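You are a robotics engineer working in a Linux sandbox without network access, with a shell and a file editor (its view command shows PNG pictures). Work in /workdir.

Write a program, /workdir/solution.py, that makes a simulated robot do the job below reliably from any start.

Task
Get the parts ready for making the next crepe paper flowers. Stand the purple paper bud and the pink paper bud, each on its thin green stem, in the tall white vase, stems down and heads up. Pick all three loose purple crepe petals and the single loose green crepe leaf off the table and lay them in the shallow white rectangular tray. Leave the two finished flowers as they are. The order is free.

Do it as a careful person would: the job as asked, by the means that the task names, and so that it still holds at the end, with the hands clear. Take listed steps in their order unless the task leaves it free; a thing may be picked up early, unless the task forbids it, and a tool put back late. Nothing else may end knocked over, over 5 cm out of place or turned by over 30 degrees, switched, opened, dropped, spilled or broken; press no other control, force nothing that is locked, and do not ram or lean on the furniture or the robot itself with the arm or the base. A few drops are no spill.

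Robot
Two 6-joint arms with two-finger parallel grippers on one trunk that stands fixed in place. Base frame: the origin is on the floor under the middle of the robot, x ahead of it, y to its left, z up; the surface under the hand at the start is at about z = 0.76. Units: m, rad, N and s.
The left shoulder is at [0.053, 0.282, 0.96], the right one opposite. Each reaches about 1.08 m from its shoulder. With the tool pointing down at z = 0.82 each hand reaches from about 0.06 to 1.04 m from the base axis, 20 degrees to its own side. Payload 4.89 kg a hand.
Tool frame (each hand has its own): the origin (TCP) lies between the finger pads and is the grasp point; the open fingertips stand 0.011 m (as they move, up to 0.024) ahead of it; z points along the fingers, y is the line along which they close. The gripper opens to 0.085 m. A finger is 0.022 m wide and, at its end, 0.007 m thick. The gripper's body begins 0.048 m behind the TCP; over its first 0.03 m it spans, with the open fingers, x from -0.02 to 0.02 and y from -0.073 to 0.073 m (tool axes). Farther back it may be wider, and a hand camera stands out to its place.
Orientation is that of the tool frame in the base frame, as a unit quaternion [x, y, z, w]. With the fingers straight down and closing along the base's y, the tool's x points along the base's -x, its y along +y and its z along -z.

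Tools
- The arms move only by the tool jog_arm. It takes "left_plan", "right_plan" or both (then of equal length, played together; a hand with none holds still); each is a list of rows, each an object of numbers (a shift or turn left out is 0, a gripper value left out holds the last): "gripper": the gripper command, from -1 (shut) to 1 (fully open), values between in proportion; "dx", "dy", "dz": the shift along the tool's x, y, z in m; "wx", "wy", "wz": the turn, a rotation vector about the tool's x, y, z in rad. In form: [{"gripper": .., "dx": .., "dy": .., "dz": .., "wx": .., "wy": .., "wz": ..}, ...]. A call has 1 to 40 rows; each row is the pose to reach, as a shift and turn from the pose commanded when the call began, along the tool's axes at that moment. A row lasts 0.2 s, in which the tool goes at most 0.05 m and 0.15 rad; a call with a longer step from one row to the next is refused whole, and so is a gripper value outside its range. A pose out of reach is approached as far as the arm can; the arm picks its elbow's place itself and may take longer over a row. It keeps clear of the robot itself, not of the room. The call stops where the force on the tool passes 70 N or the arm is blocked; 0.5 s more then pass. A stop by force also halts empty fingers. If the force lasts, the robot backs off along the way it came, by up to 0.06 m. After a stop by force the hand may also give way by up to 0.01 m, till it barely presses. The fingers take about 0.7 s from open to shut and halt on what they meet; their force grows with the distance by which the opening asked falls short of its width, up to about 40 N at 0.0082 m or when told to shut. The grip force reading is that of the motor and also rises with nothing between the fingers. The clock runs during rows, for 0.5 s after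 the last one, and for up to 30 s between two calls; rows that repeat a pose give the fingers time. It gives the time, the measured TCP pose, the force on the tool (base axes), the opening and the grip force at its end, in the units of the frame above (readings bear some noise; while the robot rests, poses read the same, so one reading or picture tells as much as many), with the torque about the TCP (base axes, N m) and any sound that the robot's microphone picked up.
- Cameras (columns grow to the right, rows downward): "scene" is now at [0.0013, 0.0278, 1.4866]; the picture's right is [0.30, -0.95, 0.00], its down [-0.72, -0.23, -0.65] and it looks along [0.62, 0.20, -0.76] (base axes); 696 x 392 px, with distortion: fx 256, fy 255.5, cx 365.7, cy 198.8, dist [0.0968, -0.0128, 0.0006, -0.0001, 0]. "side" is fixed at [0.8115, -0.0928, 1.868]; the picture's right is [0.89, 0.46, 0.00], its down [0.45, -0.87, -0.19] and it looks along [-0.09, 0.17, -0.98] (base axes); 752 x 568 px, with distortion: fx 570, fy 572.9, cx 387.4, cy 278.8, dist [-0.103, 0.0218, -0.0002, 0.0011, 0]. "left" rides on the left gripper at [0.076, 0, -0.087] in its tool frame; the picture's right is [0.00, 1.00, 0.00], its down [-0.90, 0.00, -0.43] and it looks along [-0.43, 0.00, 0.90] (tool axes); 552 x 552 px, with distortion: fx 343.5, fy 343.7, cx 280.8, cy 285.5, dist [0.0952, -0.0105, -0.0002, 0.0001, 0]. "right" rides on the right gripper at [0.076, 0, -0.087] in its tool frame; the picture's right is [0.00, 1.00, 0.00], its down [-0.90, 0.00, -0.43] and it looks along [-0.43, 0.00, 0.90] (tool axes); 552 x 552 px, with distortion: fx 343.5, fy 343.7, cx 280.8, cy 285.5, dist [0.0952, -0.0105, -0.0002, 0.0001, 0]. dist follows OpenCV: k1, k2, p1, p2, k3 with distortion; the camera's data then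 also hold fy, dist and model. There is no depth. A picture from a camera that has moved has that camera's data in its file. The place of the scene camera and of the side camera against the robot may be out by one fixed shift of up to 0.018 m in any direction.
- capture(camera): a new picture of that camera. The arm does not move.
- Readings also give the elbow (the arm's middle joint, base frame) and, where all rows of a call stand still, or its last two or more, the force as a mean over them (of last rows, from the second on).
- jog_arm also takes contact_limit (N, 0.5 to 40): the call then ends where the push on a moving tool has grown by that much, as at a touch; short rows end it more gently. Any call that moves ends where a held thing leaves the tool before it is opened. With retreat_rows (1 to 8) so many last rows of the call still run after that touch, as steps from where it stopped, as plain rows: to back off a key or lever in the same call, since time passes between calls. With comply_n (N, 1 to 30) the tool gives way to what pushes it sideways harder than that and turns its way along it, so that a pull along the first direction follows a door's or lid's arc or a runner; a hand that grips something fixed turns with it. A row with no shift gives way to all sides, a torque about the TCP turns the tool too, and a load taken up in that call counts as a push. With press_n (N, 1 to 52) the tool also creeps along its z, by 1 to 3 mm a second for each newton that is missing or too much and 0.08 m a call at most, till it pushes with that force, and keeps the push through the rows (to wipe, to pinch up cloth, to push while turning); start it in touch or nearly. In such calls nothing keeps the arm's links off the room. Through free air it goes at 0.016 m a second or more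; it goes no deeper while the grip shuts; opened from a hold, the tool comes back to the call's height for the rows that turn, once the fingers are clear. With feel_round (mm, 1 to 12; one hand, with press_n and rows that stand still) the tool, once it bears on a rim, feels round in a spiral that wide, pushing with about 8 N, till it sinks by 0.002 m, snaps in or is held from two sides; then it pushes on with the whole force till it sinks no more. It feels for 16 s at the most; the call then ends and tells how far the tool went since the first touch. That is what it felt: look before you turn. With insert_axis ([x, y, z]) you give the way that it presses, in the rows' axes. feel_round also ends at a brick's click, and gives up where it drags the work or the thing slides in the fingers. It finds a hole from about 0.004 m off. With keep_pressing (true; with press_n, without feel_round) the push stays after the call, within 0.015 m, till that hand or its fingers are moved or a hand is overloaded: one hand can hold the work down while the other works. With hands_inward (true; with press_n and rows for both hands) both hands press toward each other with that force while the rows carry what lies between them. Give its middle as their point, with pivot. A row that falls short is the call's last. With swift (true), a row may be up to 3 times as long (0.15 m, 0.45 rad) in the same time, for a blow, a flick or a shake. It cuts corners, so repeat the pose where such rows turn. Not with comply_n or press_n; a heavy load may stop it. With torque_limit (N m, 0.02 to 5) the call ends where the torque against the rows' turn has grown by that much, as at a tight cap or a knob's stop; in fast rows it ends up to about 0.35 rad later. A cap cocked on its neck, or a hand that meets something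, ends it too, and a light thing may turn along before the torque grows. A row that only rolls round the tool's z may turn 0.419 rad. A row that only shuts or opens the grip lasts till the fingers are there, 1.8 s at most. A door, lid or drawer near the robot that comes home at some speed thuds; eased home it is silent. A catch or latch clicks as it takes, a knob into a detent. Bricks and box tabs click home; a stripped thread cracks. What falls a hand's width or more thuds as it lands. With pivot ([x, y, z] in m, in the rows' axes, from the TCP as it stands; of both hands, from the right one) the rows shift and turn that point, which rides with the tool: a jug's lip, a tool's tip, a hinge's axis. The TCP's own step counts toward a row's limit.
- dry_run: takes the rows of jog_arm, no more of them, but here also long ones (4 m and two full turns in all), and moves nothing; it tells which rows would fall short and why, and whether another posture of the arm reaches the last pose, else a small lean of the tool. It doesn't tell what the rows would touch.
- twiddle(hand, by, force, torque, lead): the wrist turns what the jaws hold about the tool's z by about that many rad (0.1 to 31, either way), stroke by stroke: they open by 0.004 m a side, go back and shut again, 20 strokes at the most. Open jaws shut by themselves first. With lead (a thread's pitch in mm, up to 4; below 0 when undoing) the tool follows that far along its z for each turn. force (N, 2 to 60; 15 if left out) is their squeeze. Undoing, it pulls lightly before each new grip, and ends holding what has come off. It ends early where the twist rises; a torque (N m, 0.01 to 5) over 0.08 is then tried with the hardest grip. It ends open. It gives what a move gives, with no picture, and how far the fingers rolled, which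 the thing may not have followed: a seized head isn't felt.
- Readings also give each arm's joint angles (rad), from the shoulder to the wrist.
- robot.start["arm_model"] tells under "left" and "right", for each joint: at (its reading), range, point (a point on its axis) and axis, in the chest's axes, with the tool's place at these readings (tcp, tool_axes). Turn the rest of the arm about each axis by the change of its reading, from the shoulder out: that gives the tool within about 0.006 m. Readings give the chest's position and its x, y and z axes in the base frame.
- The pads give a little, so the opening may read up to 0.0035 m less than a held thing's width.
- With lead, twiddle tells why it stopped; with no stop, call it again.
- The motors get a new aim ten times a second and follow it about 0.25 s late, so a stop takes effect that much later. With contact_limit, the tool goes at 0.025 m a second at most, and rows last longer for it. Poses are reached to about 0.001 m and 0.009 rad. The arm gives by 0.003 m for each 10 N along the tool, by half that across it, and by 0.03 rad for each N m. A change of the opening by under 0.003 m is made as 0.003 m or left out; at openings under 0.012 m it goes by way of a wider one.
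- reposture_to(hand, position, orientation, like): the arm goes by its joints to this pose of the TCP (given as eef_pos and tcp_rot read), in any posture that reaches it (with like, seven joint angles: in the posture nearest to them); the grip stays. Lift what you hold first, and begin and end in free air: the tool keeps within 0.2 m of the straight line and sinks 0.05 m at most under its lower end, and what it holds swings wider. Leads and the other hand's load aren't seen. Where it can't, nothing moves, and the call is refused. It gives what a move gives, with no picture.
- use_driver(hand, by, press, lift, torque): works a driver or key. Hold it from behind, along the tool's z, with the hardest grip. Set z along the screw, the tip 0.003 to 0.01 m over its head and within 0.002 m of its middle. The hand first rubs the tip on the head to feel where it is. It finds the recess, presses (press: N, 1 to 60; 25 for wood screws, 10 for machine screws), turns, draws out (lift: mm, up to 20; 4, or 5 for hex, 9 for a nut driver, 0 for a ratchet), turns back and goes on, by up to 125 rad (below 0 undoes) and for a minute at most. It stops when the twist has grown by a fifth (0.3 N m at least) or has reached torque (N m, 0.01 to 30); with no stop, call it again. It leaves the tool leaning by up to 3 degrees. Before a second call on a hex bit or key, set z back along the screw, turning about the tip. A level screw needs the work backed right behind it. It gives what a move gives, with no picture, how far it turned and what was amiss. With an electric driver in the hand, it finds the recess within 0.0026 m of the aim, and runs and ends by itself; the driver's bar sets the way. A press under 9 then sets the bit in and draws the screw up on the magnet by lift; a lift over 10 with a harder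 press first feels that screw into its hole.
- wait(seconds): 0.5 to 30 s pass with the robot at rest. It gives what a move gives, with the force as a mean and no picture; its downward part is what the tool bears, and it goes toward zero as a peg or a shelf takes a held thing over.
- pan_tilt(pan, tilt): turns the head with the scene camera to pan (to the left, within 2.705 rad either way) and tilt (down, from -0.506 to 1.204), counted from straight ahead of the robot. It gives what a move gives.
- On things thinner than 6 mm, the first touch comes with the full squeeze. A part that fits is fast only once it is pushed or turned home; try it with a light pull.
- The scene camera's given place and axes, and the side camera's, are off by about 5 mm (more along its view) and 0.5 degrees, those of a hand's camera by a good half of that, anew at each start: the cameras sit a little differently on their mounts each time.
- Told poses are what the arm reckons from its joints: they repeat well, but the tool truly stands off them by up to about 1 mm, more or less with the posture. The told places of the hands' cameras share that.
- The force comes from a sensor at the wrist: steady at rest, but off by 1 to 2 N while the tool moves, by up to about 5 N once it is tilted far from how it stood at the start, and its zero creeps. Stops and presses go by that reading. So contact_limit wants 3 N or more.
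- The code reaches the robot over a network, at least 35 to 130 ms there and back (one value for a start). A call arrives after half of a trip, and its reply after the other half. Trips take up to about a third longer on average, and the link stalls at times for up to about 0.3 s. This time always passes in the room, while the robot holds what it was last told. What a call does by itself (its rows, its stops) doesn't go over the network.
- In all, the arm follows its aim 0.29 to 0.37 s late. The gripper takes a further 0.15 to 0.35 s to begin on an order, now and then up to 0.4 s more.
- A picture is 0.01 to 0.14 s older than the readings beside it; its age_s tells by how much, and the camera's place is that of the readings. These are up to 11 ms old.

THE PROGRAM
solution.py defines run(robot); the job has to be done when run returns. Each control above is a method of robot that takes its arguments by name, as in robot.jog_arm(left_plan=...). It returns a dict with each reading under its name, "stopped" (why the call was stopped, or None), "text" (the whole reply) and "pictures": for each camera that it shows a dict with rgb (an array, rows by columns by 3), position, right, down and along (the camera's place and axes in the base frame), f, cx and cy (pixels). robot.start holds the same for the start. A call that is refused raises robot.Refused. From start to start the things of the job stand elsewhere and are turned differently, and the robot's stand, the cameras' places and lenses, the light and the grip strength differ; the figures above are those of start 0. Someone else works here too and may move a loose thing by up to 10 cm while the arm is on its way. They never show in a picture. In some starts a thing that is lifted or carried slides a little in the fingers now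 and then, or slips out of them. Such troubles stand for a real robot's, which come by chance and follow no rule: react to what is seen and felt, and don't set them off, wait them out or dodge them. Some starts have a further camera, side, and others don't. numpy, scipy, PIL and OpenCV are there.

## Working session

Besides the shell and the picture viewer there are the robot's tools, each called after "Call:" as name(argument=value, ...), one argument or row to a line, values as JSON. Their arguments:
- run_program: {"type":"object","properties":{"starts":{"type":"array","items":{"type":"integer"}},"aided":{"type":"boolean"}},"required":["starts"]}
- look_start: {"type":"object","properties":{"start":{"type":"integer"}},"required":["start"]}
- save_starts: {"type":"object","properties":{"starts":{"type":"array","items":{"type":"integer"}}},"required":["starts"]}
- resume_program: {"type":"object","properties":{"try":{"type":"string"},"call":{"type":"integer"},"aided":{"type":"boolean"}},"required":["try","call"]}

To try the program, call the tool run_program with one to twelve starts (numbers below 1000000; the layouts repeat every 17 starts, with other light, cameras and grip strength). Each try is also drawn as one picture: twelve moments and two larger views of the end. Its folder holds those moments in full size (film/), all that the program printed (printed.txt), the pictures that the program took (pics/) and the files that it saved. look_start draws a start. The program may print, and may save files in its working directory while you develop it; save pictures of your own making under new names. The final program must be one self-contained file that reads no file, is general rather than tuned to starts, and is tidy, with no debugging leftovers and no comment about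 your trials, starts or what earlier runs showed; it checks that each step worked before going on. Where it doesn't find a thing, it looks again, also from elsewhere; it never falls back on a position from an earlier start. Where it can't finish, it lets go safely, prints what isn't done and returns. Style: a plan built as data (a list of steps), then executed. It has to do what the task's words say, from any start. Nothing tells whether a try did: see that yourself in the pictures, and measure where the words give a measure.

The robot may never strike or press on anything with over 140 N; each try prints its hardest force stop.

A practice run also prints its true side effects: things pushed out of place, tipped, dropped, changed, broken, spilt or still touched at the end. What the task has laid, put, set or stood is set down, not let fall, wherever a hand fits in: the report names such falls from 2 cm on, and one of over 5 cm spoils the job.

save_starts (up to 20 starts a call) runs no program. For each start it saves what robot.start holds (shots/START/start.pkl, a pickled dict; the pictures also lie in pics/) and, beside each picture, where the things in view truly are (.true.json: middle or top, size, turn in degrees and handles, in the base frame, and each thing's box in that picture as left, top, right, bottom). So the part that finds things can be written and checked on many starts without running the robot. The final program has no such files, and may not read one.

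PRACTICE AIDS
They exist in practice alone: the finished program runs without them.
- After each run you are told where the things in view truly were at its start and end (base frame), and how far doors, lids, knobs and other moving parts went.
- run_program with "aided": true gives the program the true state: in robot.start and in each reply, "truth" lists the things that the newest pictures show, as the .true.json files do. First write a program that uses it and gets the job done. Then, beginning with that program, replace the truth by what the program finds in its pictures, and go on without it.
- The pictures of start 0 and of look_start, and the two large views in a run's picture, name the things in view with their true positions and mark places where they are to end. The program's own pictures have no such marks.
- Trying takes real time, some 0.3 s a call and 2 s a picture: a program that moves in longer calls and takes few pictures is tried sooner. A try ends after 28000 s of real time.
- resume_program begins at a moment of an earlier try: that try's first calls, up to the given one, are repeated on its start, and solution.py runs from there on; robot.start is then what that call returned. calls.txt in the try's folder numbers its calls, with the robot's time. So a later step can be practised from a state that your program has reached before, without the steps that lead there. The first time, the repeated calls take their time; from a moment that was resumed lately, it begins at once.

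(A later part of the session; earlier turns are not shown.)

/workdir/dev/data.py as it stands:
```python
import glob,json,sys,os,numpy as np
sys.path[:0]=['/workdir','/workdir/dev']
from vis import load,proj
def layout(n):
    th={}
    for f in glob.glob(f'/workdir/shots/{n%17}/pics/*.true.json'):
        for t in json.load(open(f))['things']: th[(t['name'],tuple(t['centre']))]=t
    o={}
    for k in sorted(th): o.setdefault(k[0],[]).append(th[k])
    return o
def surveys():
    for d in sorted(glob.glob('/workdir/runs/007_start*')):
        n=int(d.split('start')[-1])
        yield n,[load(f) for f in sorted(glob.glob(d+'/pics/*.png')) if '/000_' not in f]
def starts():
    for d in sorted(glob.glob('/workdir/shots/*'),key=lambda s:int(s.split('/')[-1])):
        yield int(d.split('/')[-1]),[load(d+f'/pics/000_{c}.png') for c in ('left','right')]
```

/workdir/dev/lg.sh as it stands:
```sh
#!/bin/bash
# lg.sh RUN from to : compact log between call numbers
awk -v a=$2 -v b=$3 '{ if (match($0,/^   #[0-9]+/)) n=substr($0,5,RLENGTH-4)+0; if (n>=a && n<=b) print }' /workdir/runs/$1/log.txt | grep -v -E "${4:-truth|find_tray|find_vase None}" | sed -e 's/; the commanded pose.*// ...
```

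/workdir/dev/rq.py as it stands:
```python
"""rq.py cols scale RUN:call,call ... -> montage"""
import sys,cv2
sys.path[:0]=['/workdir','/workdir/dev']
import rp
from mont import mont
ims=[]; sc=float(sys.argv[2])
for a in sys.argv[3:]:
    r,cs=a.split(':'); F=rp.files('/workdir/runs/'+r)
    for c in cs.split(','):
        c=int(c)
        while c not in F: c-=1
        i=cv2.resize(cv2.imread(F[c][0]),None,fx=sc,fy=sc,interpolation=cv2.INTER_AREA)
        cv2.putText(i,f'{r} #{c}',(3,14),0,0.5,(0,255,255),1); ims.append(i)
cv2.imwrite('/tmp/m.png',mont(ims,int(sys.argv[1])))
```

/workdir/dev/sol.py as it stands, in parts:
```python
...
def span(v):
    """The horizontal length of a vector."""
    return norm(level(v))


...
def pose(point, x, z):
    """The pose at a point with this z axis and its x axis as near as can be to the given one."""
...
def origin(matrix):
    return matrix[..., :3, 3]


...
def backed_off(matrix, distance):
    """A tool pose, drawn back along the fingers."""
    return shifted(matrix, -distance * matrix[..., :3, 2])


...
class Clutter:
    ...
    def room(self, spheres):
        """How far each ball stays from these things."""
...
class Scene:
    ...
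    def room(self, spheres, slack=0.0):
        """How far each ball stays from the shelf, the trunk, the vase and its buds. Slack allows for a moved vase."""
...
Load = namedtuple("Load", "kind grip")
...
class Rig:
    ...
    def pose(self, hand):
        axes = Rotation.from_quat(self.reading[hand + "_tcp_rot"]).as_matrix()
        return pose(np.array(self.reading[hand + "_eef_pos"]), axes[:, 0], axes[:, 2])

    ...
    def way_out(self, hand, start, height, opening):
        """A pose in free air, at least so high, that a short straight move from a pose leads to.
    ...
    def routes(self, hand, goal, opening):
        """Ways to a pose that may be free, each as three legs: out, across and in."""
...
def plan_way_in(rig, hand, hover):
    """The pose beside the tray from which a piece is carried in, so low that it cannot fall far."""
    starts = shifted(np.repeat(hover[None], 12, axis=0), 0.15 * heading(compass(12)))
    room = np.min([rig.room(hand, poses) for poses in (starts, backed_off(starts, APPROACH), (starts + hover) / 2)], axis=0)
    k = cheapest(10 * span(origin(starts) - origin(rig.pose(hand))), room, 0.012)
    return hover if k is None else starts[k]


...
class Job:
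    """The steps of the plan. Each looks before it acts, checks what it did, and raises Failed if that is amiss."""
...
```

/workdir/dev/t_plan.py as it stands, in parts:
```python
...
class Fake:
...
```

View /tmp/m.png

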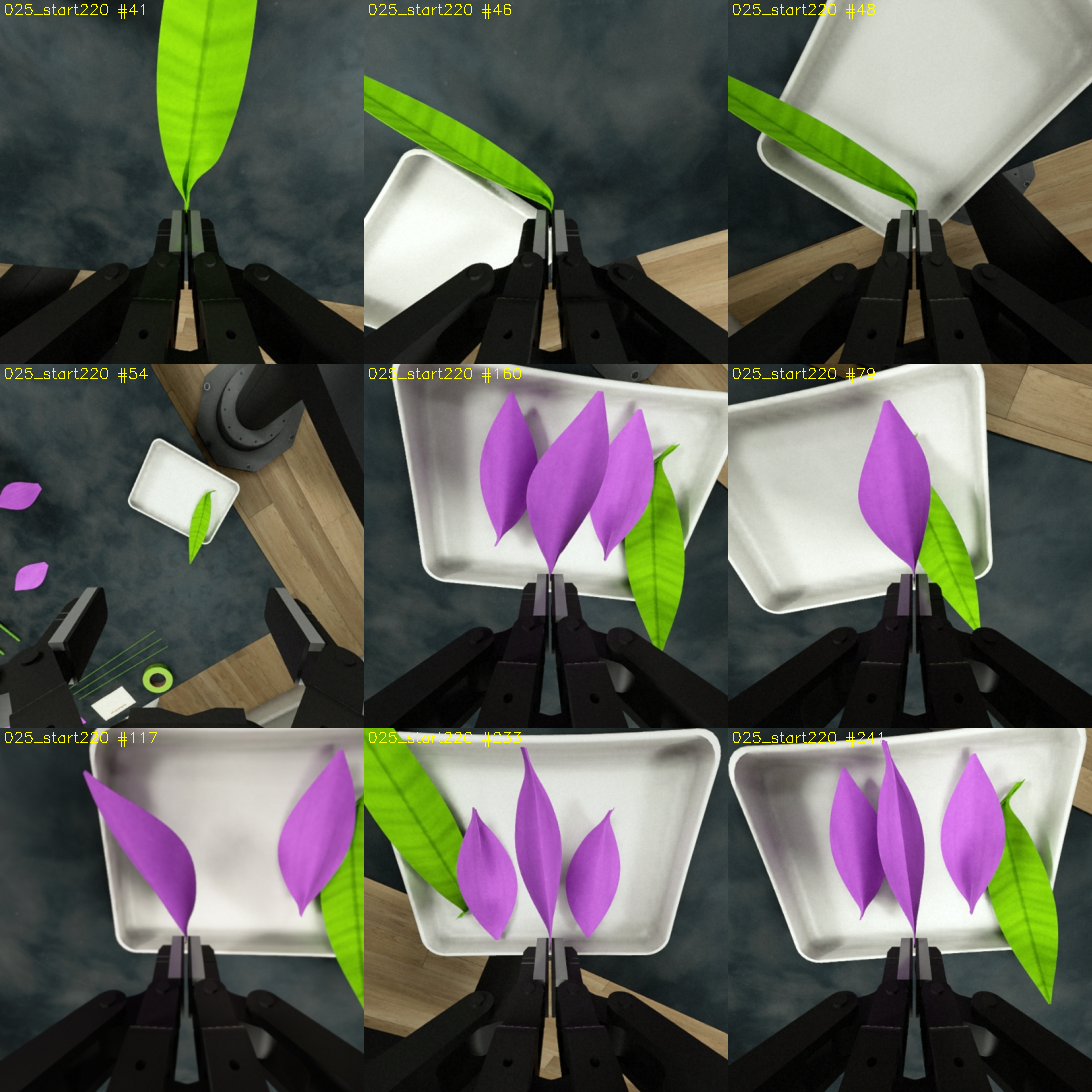

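```bash
cd /workdir; grep -v "truth\|find_vase" runs/025_start222/log.txt | grep -B22 -A8 "no free way" | cut -c1-170 | head -50;  grep -v "truth [^c]\|truth cr[ua]\|crepe leaf\|find_vase" runs/025_start222/log.txt | grep -B30 "not between" | cut -c1-170
```

```text
>> look_closer [., right, leaf, Piece([ 0.598  -0.4007],-178deg,160x38)]
   #30 right 5 rows  t 52.4 [0.6579, -0.3986, 1.0799] gap 0.0853 F [-0.3, 0.2, 0.2] 
   #31 right 1 rows  t 53.3 [0.6577, -0.3986, 1.0437] gap 0.0853 F [-0.7, 0.4, 0.2] 
   #32 capture right
  = look_closer [Piece([ 0.599  -0.4008],-178deg,159x37), .] (0.2s)
   #33 right 2 rows  t 55.3 [0.6657, -0.3975, 0.9993] gap 0.0356 F [-0.7, 0.5, 0.4] 
   #34 right 3 rows  t 56.6 [0.6655, -0.3972, 0.8886] gap 0.0356 F [-0.6, 0.6, 0.3] 
   #35 capture right
>> land [., right, Pose([ 0.6655 -0.3976  0.783 ],x[-1.   -0.04  0.  ],z[-0. -0. -1.])]
   #36 right 4 rows  t 58.3 [0.6655, -0.3977, 0.7988] gap 0.0356 F [-0.5, 0.3, 0.8] 
   #37 right 6 rows {'contact_limit': 3} t 60.1 [0.6653, -0.3975, 0.7829] gap 0.0356 F [-0.3, 0.5, 0.9] stopped in row 6 (right hand): the force on the tool changed by as
>> pinch [., right, leaf]
   #38 right 2 rows {'press_n': 4} t 66.4 [0.6654, -0.3973, 0.7838] gap 0.0023 F [-1.4, 0.2, 2.9] 
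   #39 right 5 rows {'contact_limit': 10} t 68.2 [0.6653, -0.3975, 0.8004] gap 0.0023 F [-0.7, 0.5, -0.8] 
>> lift [., right]
   #40 right 6 rows  t 70.1 [0.6649, -0.3972, 0.9056] gap 0.0023 F [0.3, 1.0, -0.5] 
>> check_piece [., right]
   #41 capture right
  = find_held_piece 0.06183207619047618 (0.0s)
CHAOS tray [-0.0046 -0.0583  0.    ]
>> lay_piece [., right, leaf]
  = plan_laying Pose([0.5959 0.0021 0.792 ],x[-0.97 -0.26  0.  ],z[ 0.  0. -1.]) (0.0s)
!! FAILED Failed('the right hand has no free way')
>> get_clear [.]
>> draw_back [., left]
>> draw_back [., right]
   #42 capture right
  = find_held_piece 0.06094646786554367 (0.0s)
>> put_back [., left]
>> put_back [., right]
   #43 right 4 rows  t 72.2 [0.5804, -0.4821, 0.9056] gap 0.0023 F [-0.6, -0.2, -0.1] 
   #164 right 3 rows  t 276.0 [0.8006, -0.3154, 0.8871] gap 0.0364 F [-0.8, 0.7, 0.3] 
   #165 capture right
        truth crepe petal [0.797, -0.365, 0.761] {'lies_open': 1.0}
        truth crepe petal [0.562, 0.035, 0.777] {'lies_open': 0.9}
        truth crepe petal [0.5, 0.065, 0.777] {'lies_open': 0.88}
>> land [., right, Pose([ 0.8007 -0.3153  0.783 ],x[-0.09 -1.    0.  ],z[-0. -0. -1.])]
   #166 right 4 rows  t 277.6 [0.8008, -0.3151, 0.7991] gap 0.0364 F [-0.9, 1.0, -0.1] 
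   #167 right 6 rows {'contact_limit': 3} t 279.5 [0.8011, -0.3153, 0.7827] gap 0.0359 F [-0.3, 1.5, 1.7] stopped in row 6 (right hand): the force on the tool changed by 
>> pinch [., right, petal]
   #168 right 2 rows {'press_n': 4} t 282.8 [0.8005, -0.3152, 0.7838] gap 0.0016 F [-1.1, 0.2, 2.7] 
   #169 right 5 rows {'contact_limit': 10} t 284.5 [0.8004, -0.3152, 0.801] gap 0.0016 F [-0.4, 0.5, 0.1] 
>> lift [., right]
   #170 right 6 rows  t 286.4 [0.8009, -0.3153, 0.9056] gap 0.0016 F [-0.8, 0.8, 0.2] 
>> check_piece [., right]
   #171 capture right
        truth crepe petal [0.801, -0.362, 0.897] {'lies_open': 0.73}
        truth crepe petal [0.562, 0.035, 0.777] {'lies_open': 0.9}
        truth crepe petal [0.5, 0.065, 0.777] {'lies_open': 0.88}
  = find_held_piece -0.12141512828391862 (0.0s)
>> lay_piece [., right, petal]
  = plan_laying Pose([0.5409 0.0915 0.792 ],x[-0.21 -0.98  0.  ],z[ 0.  0. -1.]) (0.0s)
   #172 right 3 rows  t 288.0 [0.8005, -0.3151, 1.0] gap 0.0016 F [-0.2, 0.8, 0.2] 
   #173 right 11 rows  t 290.9 [0.6161, -0.0388, 0.9998] gap 0.0016 F [-0.3, 0.7, 0.4] 
   #174 right 5 rows  t 292.6 [0.6151, -0.0382, 0.8306] gap 0.0016 F [-0.4, 0.6, 0.2] 
>> check_piece [., right]
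   #175 capture right
        truth crepe petal [0.61, -0.084, 0.822] {'lies_open': 0.72}
        truth crepe petal [0.562, 0.035, 0.777] {'lies_open': 0.9}
        truth crepe petal [0.5, 0.065, 0.777] {'lies_open': 0.88}
  = find_held_piece None (0.0s)
!! FAILED Failed('the petal is not between the fingers')
```

```bash
cd /workdir; python dev/rq.py 3 0.66 025_start222:171,175,177; dev/lg.sh 025_start222 175 186 | cut -c1-120; cat > /tmp/t.py <<'E'
import sys,time; sys.path[:0]=['/workdir/dev','/workdir']
import sol as S, numpy as np
from t_plan import Fake,R
np.set_printoptions(precision=3,suppress=True,linewidth=200)
f=Fake(1); job=S.Job(f); rig,sc=job.rig,job.scene; rig.reading=f.r
def put(h,T,g): f.r[h+'_eef_pos']=T[:3,3]; f.r[h+'_tcp_rot']=R.from_matrix(T[:3,:3]).as_quat(); f.r[h+'_finger_gap']=g
sc.vase=np.array([.66,-.251,.76]); put('left',S.pose([.42,.5,1.22],[-1.,0,0],-S.UP),.085); put('right',S.pose([.6649,-.3972,.9056],[-1.,-.04,0],-S.UP),.002)
rig.loads['right']=S.Load('leaf',.06)
tool=S.pose([.5959,.0021,.792],[-.97,-.26,0],-S.UP); w=S.plan_way_in(rig,'right',S.backed_off(tool,S.HOVER)); print(w,rig.room('right',w[None]))
for h in (.12,.24,.32,.42,.5): print(h,[None if (o:=rig.way_out('right',e,.76+h,.002)) is None else o[:3,3] for e in (rig.pose('right'),w)])
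for legs in list(rig.routes('right',w,.002))[::9]: print([len(l) for l in legs],rig.room('right',legs[1],.002,slack=.1).min(),S.span(S.origin(legs[1])-sc.vase)[[0,-1]],S.span(S.origin(legs[1])-sc.vase).min())
E
python /tmp/t.py
```

```text
   #175 capture right
  = find_held_piece None (0.0s)
!! FAILED Failed('the petal is not between the fingers')
>> get_clear [.]
>> draw_back [., left]
>> draw_back [., right]
>> lift [., right]
   #176 right 6 rows  t 294.6 [0.6154, -0.0386, 0.9354] gap 0.0016 F [-0.8, 1.2, 0.5] 
   #177 capture right
  = find_held_piece -0.09305084793982342 (0.0s)
>> put_back [., left]
>> put_back [., right]
   #178 right 2 rows  t 295.9 [0.6154, -0.0385, 1.0001] gap 0.0016 F [-0.1, 0.1, 0.0] 
   #179 right 7 rows  t 298.0 [0.6383, -0.0731, 1.2247] gap 0.0016 F [-1.1, 1.1, -0.3] 
   #180 capture right
   #181 right 11 rows  t 301.2 [0.7194, 0.1, 0.892] gap 0.0016 F [-0.7, 0.1, 0.9] 
>> set_down [., right, Pose([0.72  0.1   0.787],x[-0.71 -0.71  0.  ],z[-0. -0. -1.]), 0.02]
   #182 right 4 rows  t 302.7 [0.7204, 0.0998, 0.8067] gap 0.0016 F [-0.6, 0.4, 0.0] 
   #183 right 5 rows {'contact_limit': 3} t 304.4 [0.7205, 0.0998, 0.7868] gap 0.0016 F [-0.8, 0.6, 0.5] 
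>> let_go [., right, 0.02]
   #184 right 1 rows  t 305.7 [0.7205, 0.0998, 0.7868] gap 0.0203 F [-0.5, 0.9, 0.6] 
>> lift [., right]
   #185 right 6 rows  t 307.7 [0.7202, 0.0999, 0.8917] gap 0.0203 F [-0.3, 1.1, -0.1] 
   #186 right 17 rows  t 312.0 [0.4186, -0.4991, 1.2206] gap 0.0203 F [0.0, 0.6, 0.2] 
>> lay_in_tray [., petal]
>> next_loose [., petal]
>> survey [., petal]
[[-0.966 -0.259 -0.     0.671]
 [-0.259  0.966 -0.    -0.128]
 [ 0.     0.    -1.     0.83 ]
 [ 0.     0.     0.     1.   ]] [0.022]
0.12 [array([ 0.58 , -0.482,  0.906]), array([ 0.756, -0.043,  0.88 ])]
0.24 [array([ 0.665, -0.397,  1.   ]), array([ 0.713, -0.085,  1.   ])]
0.32 [array([ 0.665, -0.397,  1.08 ]), array([ 0.671, -0.128,  1.08 ])]
0.42 [array([ 0.665, -0.397,  1.18 ]), array([ 0.671, -0.128,  1.18 ])]
0.5 [array([ 0.665, -0.397,  1.26 ]), array([ 0.671, -0.128,  1.26 ])]
[4, 14, 4] -0.0918571428571429 [0.211 0.229] 0.013953631253486063
[4, 47, 4] -1.0 [0.235 0.229] 0.0626141960864139
[4, 17, 4] -0.07123297965154773 [0.213 0.229] 0.08804205612964673
[3, 47, 6] -1.0 [0.14  0.174] 0.027413421657786784
[3, 10, 6] 0.018999999999999975 [0.116 0.174] 0.010503412976659129
[3, 47, 6] -1.0 [0.137 0.174] 0.028351199138857024
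[5, 10, 8] 0.09118613968220696 [0.122 0.124] 0.08114589085098803
[5, 47, 8] -1.0 [0.142 0.124] 0.018357071454119578
[5, 14, 8] 0.09900000000000005 [0.129 0.124] 0.09698280299393944
[8, 47, 10] -1.0 [0.141 0.124] 0.08084163965355556
[8, 9, 10] 0.14323516398918615 [0.127 0.124] 0.03890629338753648
[8, 47, 10] -1.0 [0.14  0.124] 0.09675065207673046
[11, 9, 13] 0.14112275367326235 [0.115 0.124] 0.04008697865539004
[11, 47, 13] -1.0 [0.142 0.124] 0.03631928884369422
[11, 13, 13] 0.1871 [0.16  0.124] 0.031043787387300653
```

View /tmp/m.png

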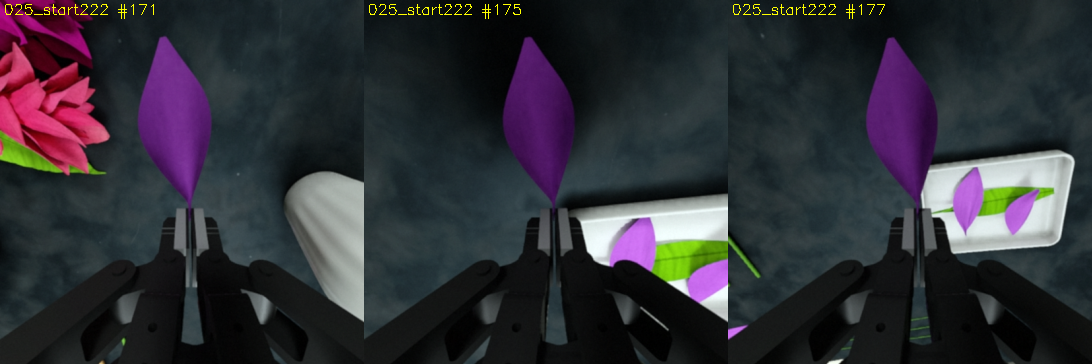

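```bash
cd /workdir; ls; wc -l src/*.py; cat build.sh; cat src/a_head.py
```

```text
build.sh
dev
mont.py
ov.py
pics
runs
shots
solution.py
src
start0
  231 src/a_head.py
  427 src/b_see.py
  236 src/c_move.py
  606 src/d_job.py
 1500 total
#!/bin/bash
cd /workdir
cat src/a_head.py src/b_see.py src/c_move.py src/d_job.py > dev/sol.py
if [ "$1" = final ]; then cp dev/sol.py solution.py; else cat dev/sol.py dev/log.py $1 > solution.py; fi
"""Lay the loose crepe petals and the leaf in the tray, and stand both paper buds in the vase.

Paper pieces are pinched at the very end, so that they are not crushed. A piece that lies too
near to something else is first slid clear under the fingertips. A bud is picked up by its stem,
passed to the other hand, which holds it just below the head, and lowered into the vase.
Everything is found with the two hand cameras, and looked at again just before it is used.

Units are m and rad, in the robot's base frame. A pose is a 4 x 4 matrix.
"""
from collections import Counter, namedtuple
from itertools import product

import cv2
import numpy as np
from scipy.ndimage import map_coordinates
from scipy.spatial.distance import cdist
from scipy.spatial.transform import Rotation

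Step = namedtuple("Step", "action thing")

PREPARATION = [
    Step("true_up_camera", "left"),
    Step("true_up_camera", "right"),
]
PLAN = [
    Step("lay_in_tray", "leaf"),
    Step("lay_in_tray", "petal"),
    Step("lay_in_tray", "petal"),
    Step("lay_in_tray", "petal"),
    Step("stand_in_vase", "purple bud"),
    Step("stand_in_vase", "pink bud"),
]
TRIES_PER_STEP, ROUNDS, LOOKS = 4, 3, 5

# The table and the things on it. Heights count from the table top.
TABLE = 0.76
FLAT_HEIGHT, CLUTTER_HEIGHT = 0.022, 0.075
SHELF_FRONT, SHELF_BOTTOM, TRUNK_RADIUS = 0.92, 1.32, 0.14
VASE_HEIGHTS = np.array([0.0, 0.02, 0.06, 0.10, 0.12, 0.14, 0.16, 0.175, 0.19])
VASE_RADII = np.array([0.035, 0.039, 0.043, 0.047, 0.0465, 0.041, 0.034, 0.030, 0.031])
VASE_MOUTH, VASE_FLOOR, VASE_HEIGHT = 0.026, 0.007, 0.19
TRAY_HALF = np.array([0.085, 0.0625])
TRAY_FLOOR, TRAY_HEIGHT = 0.004, 0.022
STEM_LENGTH, HEAD_MIDDLE, BUD_LENGTH = 0.19, 0.2155, 0.247
STEM_RADIUS, HEAD_RADIUS = 0.0022, 0.0125
HEAD_STATIONS = np.array([0.198, 0.209, 0.222, 0.234, 0.242])
HEAD_RADII = np.array([0.007, 0.0135, 0.0115, 0.008, 0.004])
MOVED_AT_MOST = 0.12

# A paper piece: its colour and size; the ends to pinch, the better one first, each with how much of it
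# goes between the fingers; how far from them lies the point that is put on its place in the tray;
# and these places: the shifts along the tray, and the turns against the tray that fit there.
Paper = namedtuple("Paper", "colour length width area bites middle shifts turns")
TIP, FOOT = 1, -1
PAPERS = {
    "petal": Paper("purple", 0.088, 0.047, 0.0027, {FOOT: 0.005, TIP: 0.0095},
                   0.042, (-0.036, 0.036, 0.0), (1.57, 1.3, 1.84, 1.0, 2.14)),
    "leaf": Paper("green", 0.160, 0.038, 0.0040, {TIP: 0.024, FOOT: 0.018},
                  0.064, (0.0,), (0.58, -0.58)),
}
BUDS = {"purple bud": "purple", "pink bud": "pink"}

# The hands.
HANDS = ("left", "right")
OTHER = {"left": "right", "right": "left"}
SIDE = {"left": 1, "right": -1}
WIDE, AROUND_TIP, OFF_TIP, AROUND_STEM, OFF_STEM, FINGERS_TOGETHER = 0.085, 0.036, 0.02, 0.014, 0.013, 0.014
FINGER_REACH, FINGER_HALF, FINGER_THICKNESS = 0.024, 0.011, 0.007
PINCH_IN_TOOL = np.array([FINGER_HALF, 0.0, 0.014])
CAMERA_IN_TOOL = np.array([0.076, 0.0, -0.087])
APPROACH, HOVER = 0.105, 0.038
LIGHT_TOUCH, PRESS, SNAG = 3, 4, 10

# The spots on the table that the hands look at to find things, the last ones only if need be.
SURVEY = [("left", 0.50, 0.2), ("right", 0.50, -0.3), ("left", 0.85, 0.15), ("right", 0.85, -0.3)]
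SEARCH = [("left", 0.72, -0.05), ("left", 0.95, -0.05), ("left", 0.70, 0.42),
          ("right", 0.42, -0.05), ("right", 0.92, -0.1), ("right", 0.65, -0.55)]

UP = np.array([0.0, 0.0, 1.0])


class Failed(Exception):
    """A step did not work; the message tells what was seen or felt."""


class Missing(Failed):
    """A thing was not found, though the whole table was searched."""


# ---------------------------------------------------------------- geometry

def norm(v):
    return np.linalg.norm(v, axis=-1)


def unit(v):
    v = np.asarray(v, float)
    return v / np.maximum(norm(v), 1e-9)[..., None]


def dot(a, b):
    return np.sum(a * b, axis=-1)


def level(v):
    """The horizontal part of a vector."""
    return v * np.array([1.0, 1.0, 0.0])


def span(v):
    """The horizontal length of a vector."""
    return norm(level(v))


def angle_between(a, b):
    return np.arccos(np.clip(dot(a, b), -1, 1))


def heading(angle):
    return np.stack([np.cos(angle), np.sin(angle), np.zeros_like(angle)], axis=-1)


def bearing(v):
    return np.arctan2(v[..., 1], v[..., 0])


def compass(count):
    """So many bearings, evenly all round."""
    return np.arange(count) * 2 * np.pi / count


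def at_height(point, z):
    return level(point) + z * UP


def turned(v, axis, angle):
    return Rotation.from_rotvec(unit(axis) * angle).apply(v)


def either_way(*values):
    """The values with both signs, in the order given."""
    return [sign * v for v in values for sign in ((1, -1) if v else (1,))]


def grid(*axes):
    return np.stack(np.meshgrid(*axes, indexing="ij"), axis=-1).reshape(-1, len(axes))


def steps(reach, step):
    count = int(round(reach / step))
    return np.arange(-count, count + 1) * step


def pose(point, x, z):
    """The pose at a point with this z axis and its x axis as near as can be to the given one."""
    point, x, z = np.broadcast_arrays(point, x, unit(z))
    x = unit(x - z * dot(x, z)[..., None])
    matrix = np.zeros(z.shape[:-1] + (4, 4))
    matrix[..., :3, :] = np.stack([x, np.cross(z, x), z, point], axis=-1)
    matrix[..., 3, 3] = 1.0
    return matrix


def origin(matrix):
    return matrix[..., :3, 3]


def shifted(matrix, shift):
    moved = matrix.copy()
    moved[..., :3, 3] += shift
    return moved


def backed_off(matrix, distance):
    """A tool pose, drawn back along the fingers."""
    return shifted(matrix, -distance * matrix[..., :3, 2])


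def placed(matrix, points):
    """Points given in the frame of a pose (or of many), in the base frame."""
    return points @ np.swapaxes(matrix[..., :3, :3], -1, -2) + origin(matrix)[..., None, :]


def between(start, goal, pace, via=(), long_way=False):
    """Poses that lead from one pose to another, in steps that fit the rows of a move."""
    corners = np.array([origin(start), *via, origin(goal)])
    lengths = np.concatenate([[0.0], np.cumsum(norm(np.diff(corners, axis=0)))])
    change = start[:3, :3].T @ goal[:3, :3]
    swing = unit(np.cross(UP, change[:, 2])) * angle_between(UP, change[:, 2])
    roll = bearing(Rotation.from_rotvec(-swing).apply(change[:, 0]))
    roll -= long_way * np.sign(roll) * 2 * np.pi
    count = int(max(lengths[-1] / pace, np.hypot(norm(swing), roll) / 0.13)) + 1
    parts = np.arange(1, count + 1) / count
    turns = Rotation.from_rotvec(np.outer(parts, swing)) * Rotation.from_rotvec(np.outer(parts * roll, UP))
    axes = start[:3, :3] @ turns.as_matrix()
    points = np.stack([np.interp(parts * lengths[-1], lengths, c) for c in corners.T], axis=-1)
    return pose(points, axes[..., 0], axes[..., 2])


def balls(points, radius):
    """Points with a radius added as their fourth number."""
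    return np.concatenate([points, np.broadcast_to(radius, points.shape[:-1])[..., None]], axis=-1)


def balls_in(matrix, spheres):
    """Balls given in the frame of a pose (or of many), in the base frame."""
    return balls(placed(matrix, spheres[:, :3]), spheres[:, 3])


def apart(spheres, others):
    """How far each ball stays from the nearest of the others."""
    gaps = (cdist(spheres[..., :3].reshape(-1, 3), others[:, :3]) - others[:, 3]).min(axis=1)
    return gaps.reshape(spheres.shape[:-1]) - spheres[..., 3]


def past_corner(aside, above):
    """The distance from an upright body, given how far a point is beside it and above it."""
    return np.where(np.minimum(aside, above) > 0, np.hypot(aside, above), np.maximum(aside, above))


def cheapest(costs, room, need):
    """The index of the cheapest choice that has the room it needs; spare room counts as a gain."""
    costs = np.where(room >= need, costs - 60 * np.minimum(room, need + 0.012), np.inf)
    return int(np.argmin(costs)) if np.isfinite(costs).any() else None


def finger_reach(opening):
    """How far the fingertips stand ahead of the grasp point."""
    return FINGER_REACH - 0.013 * (opening / WIDE) ** 3
```

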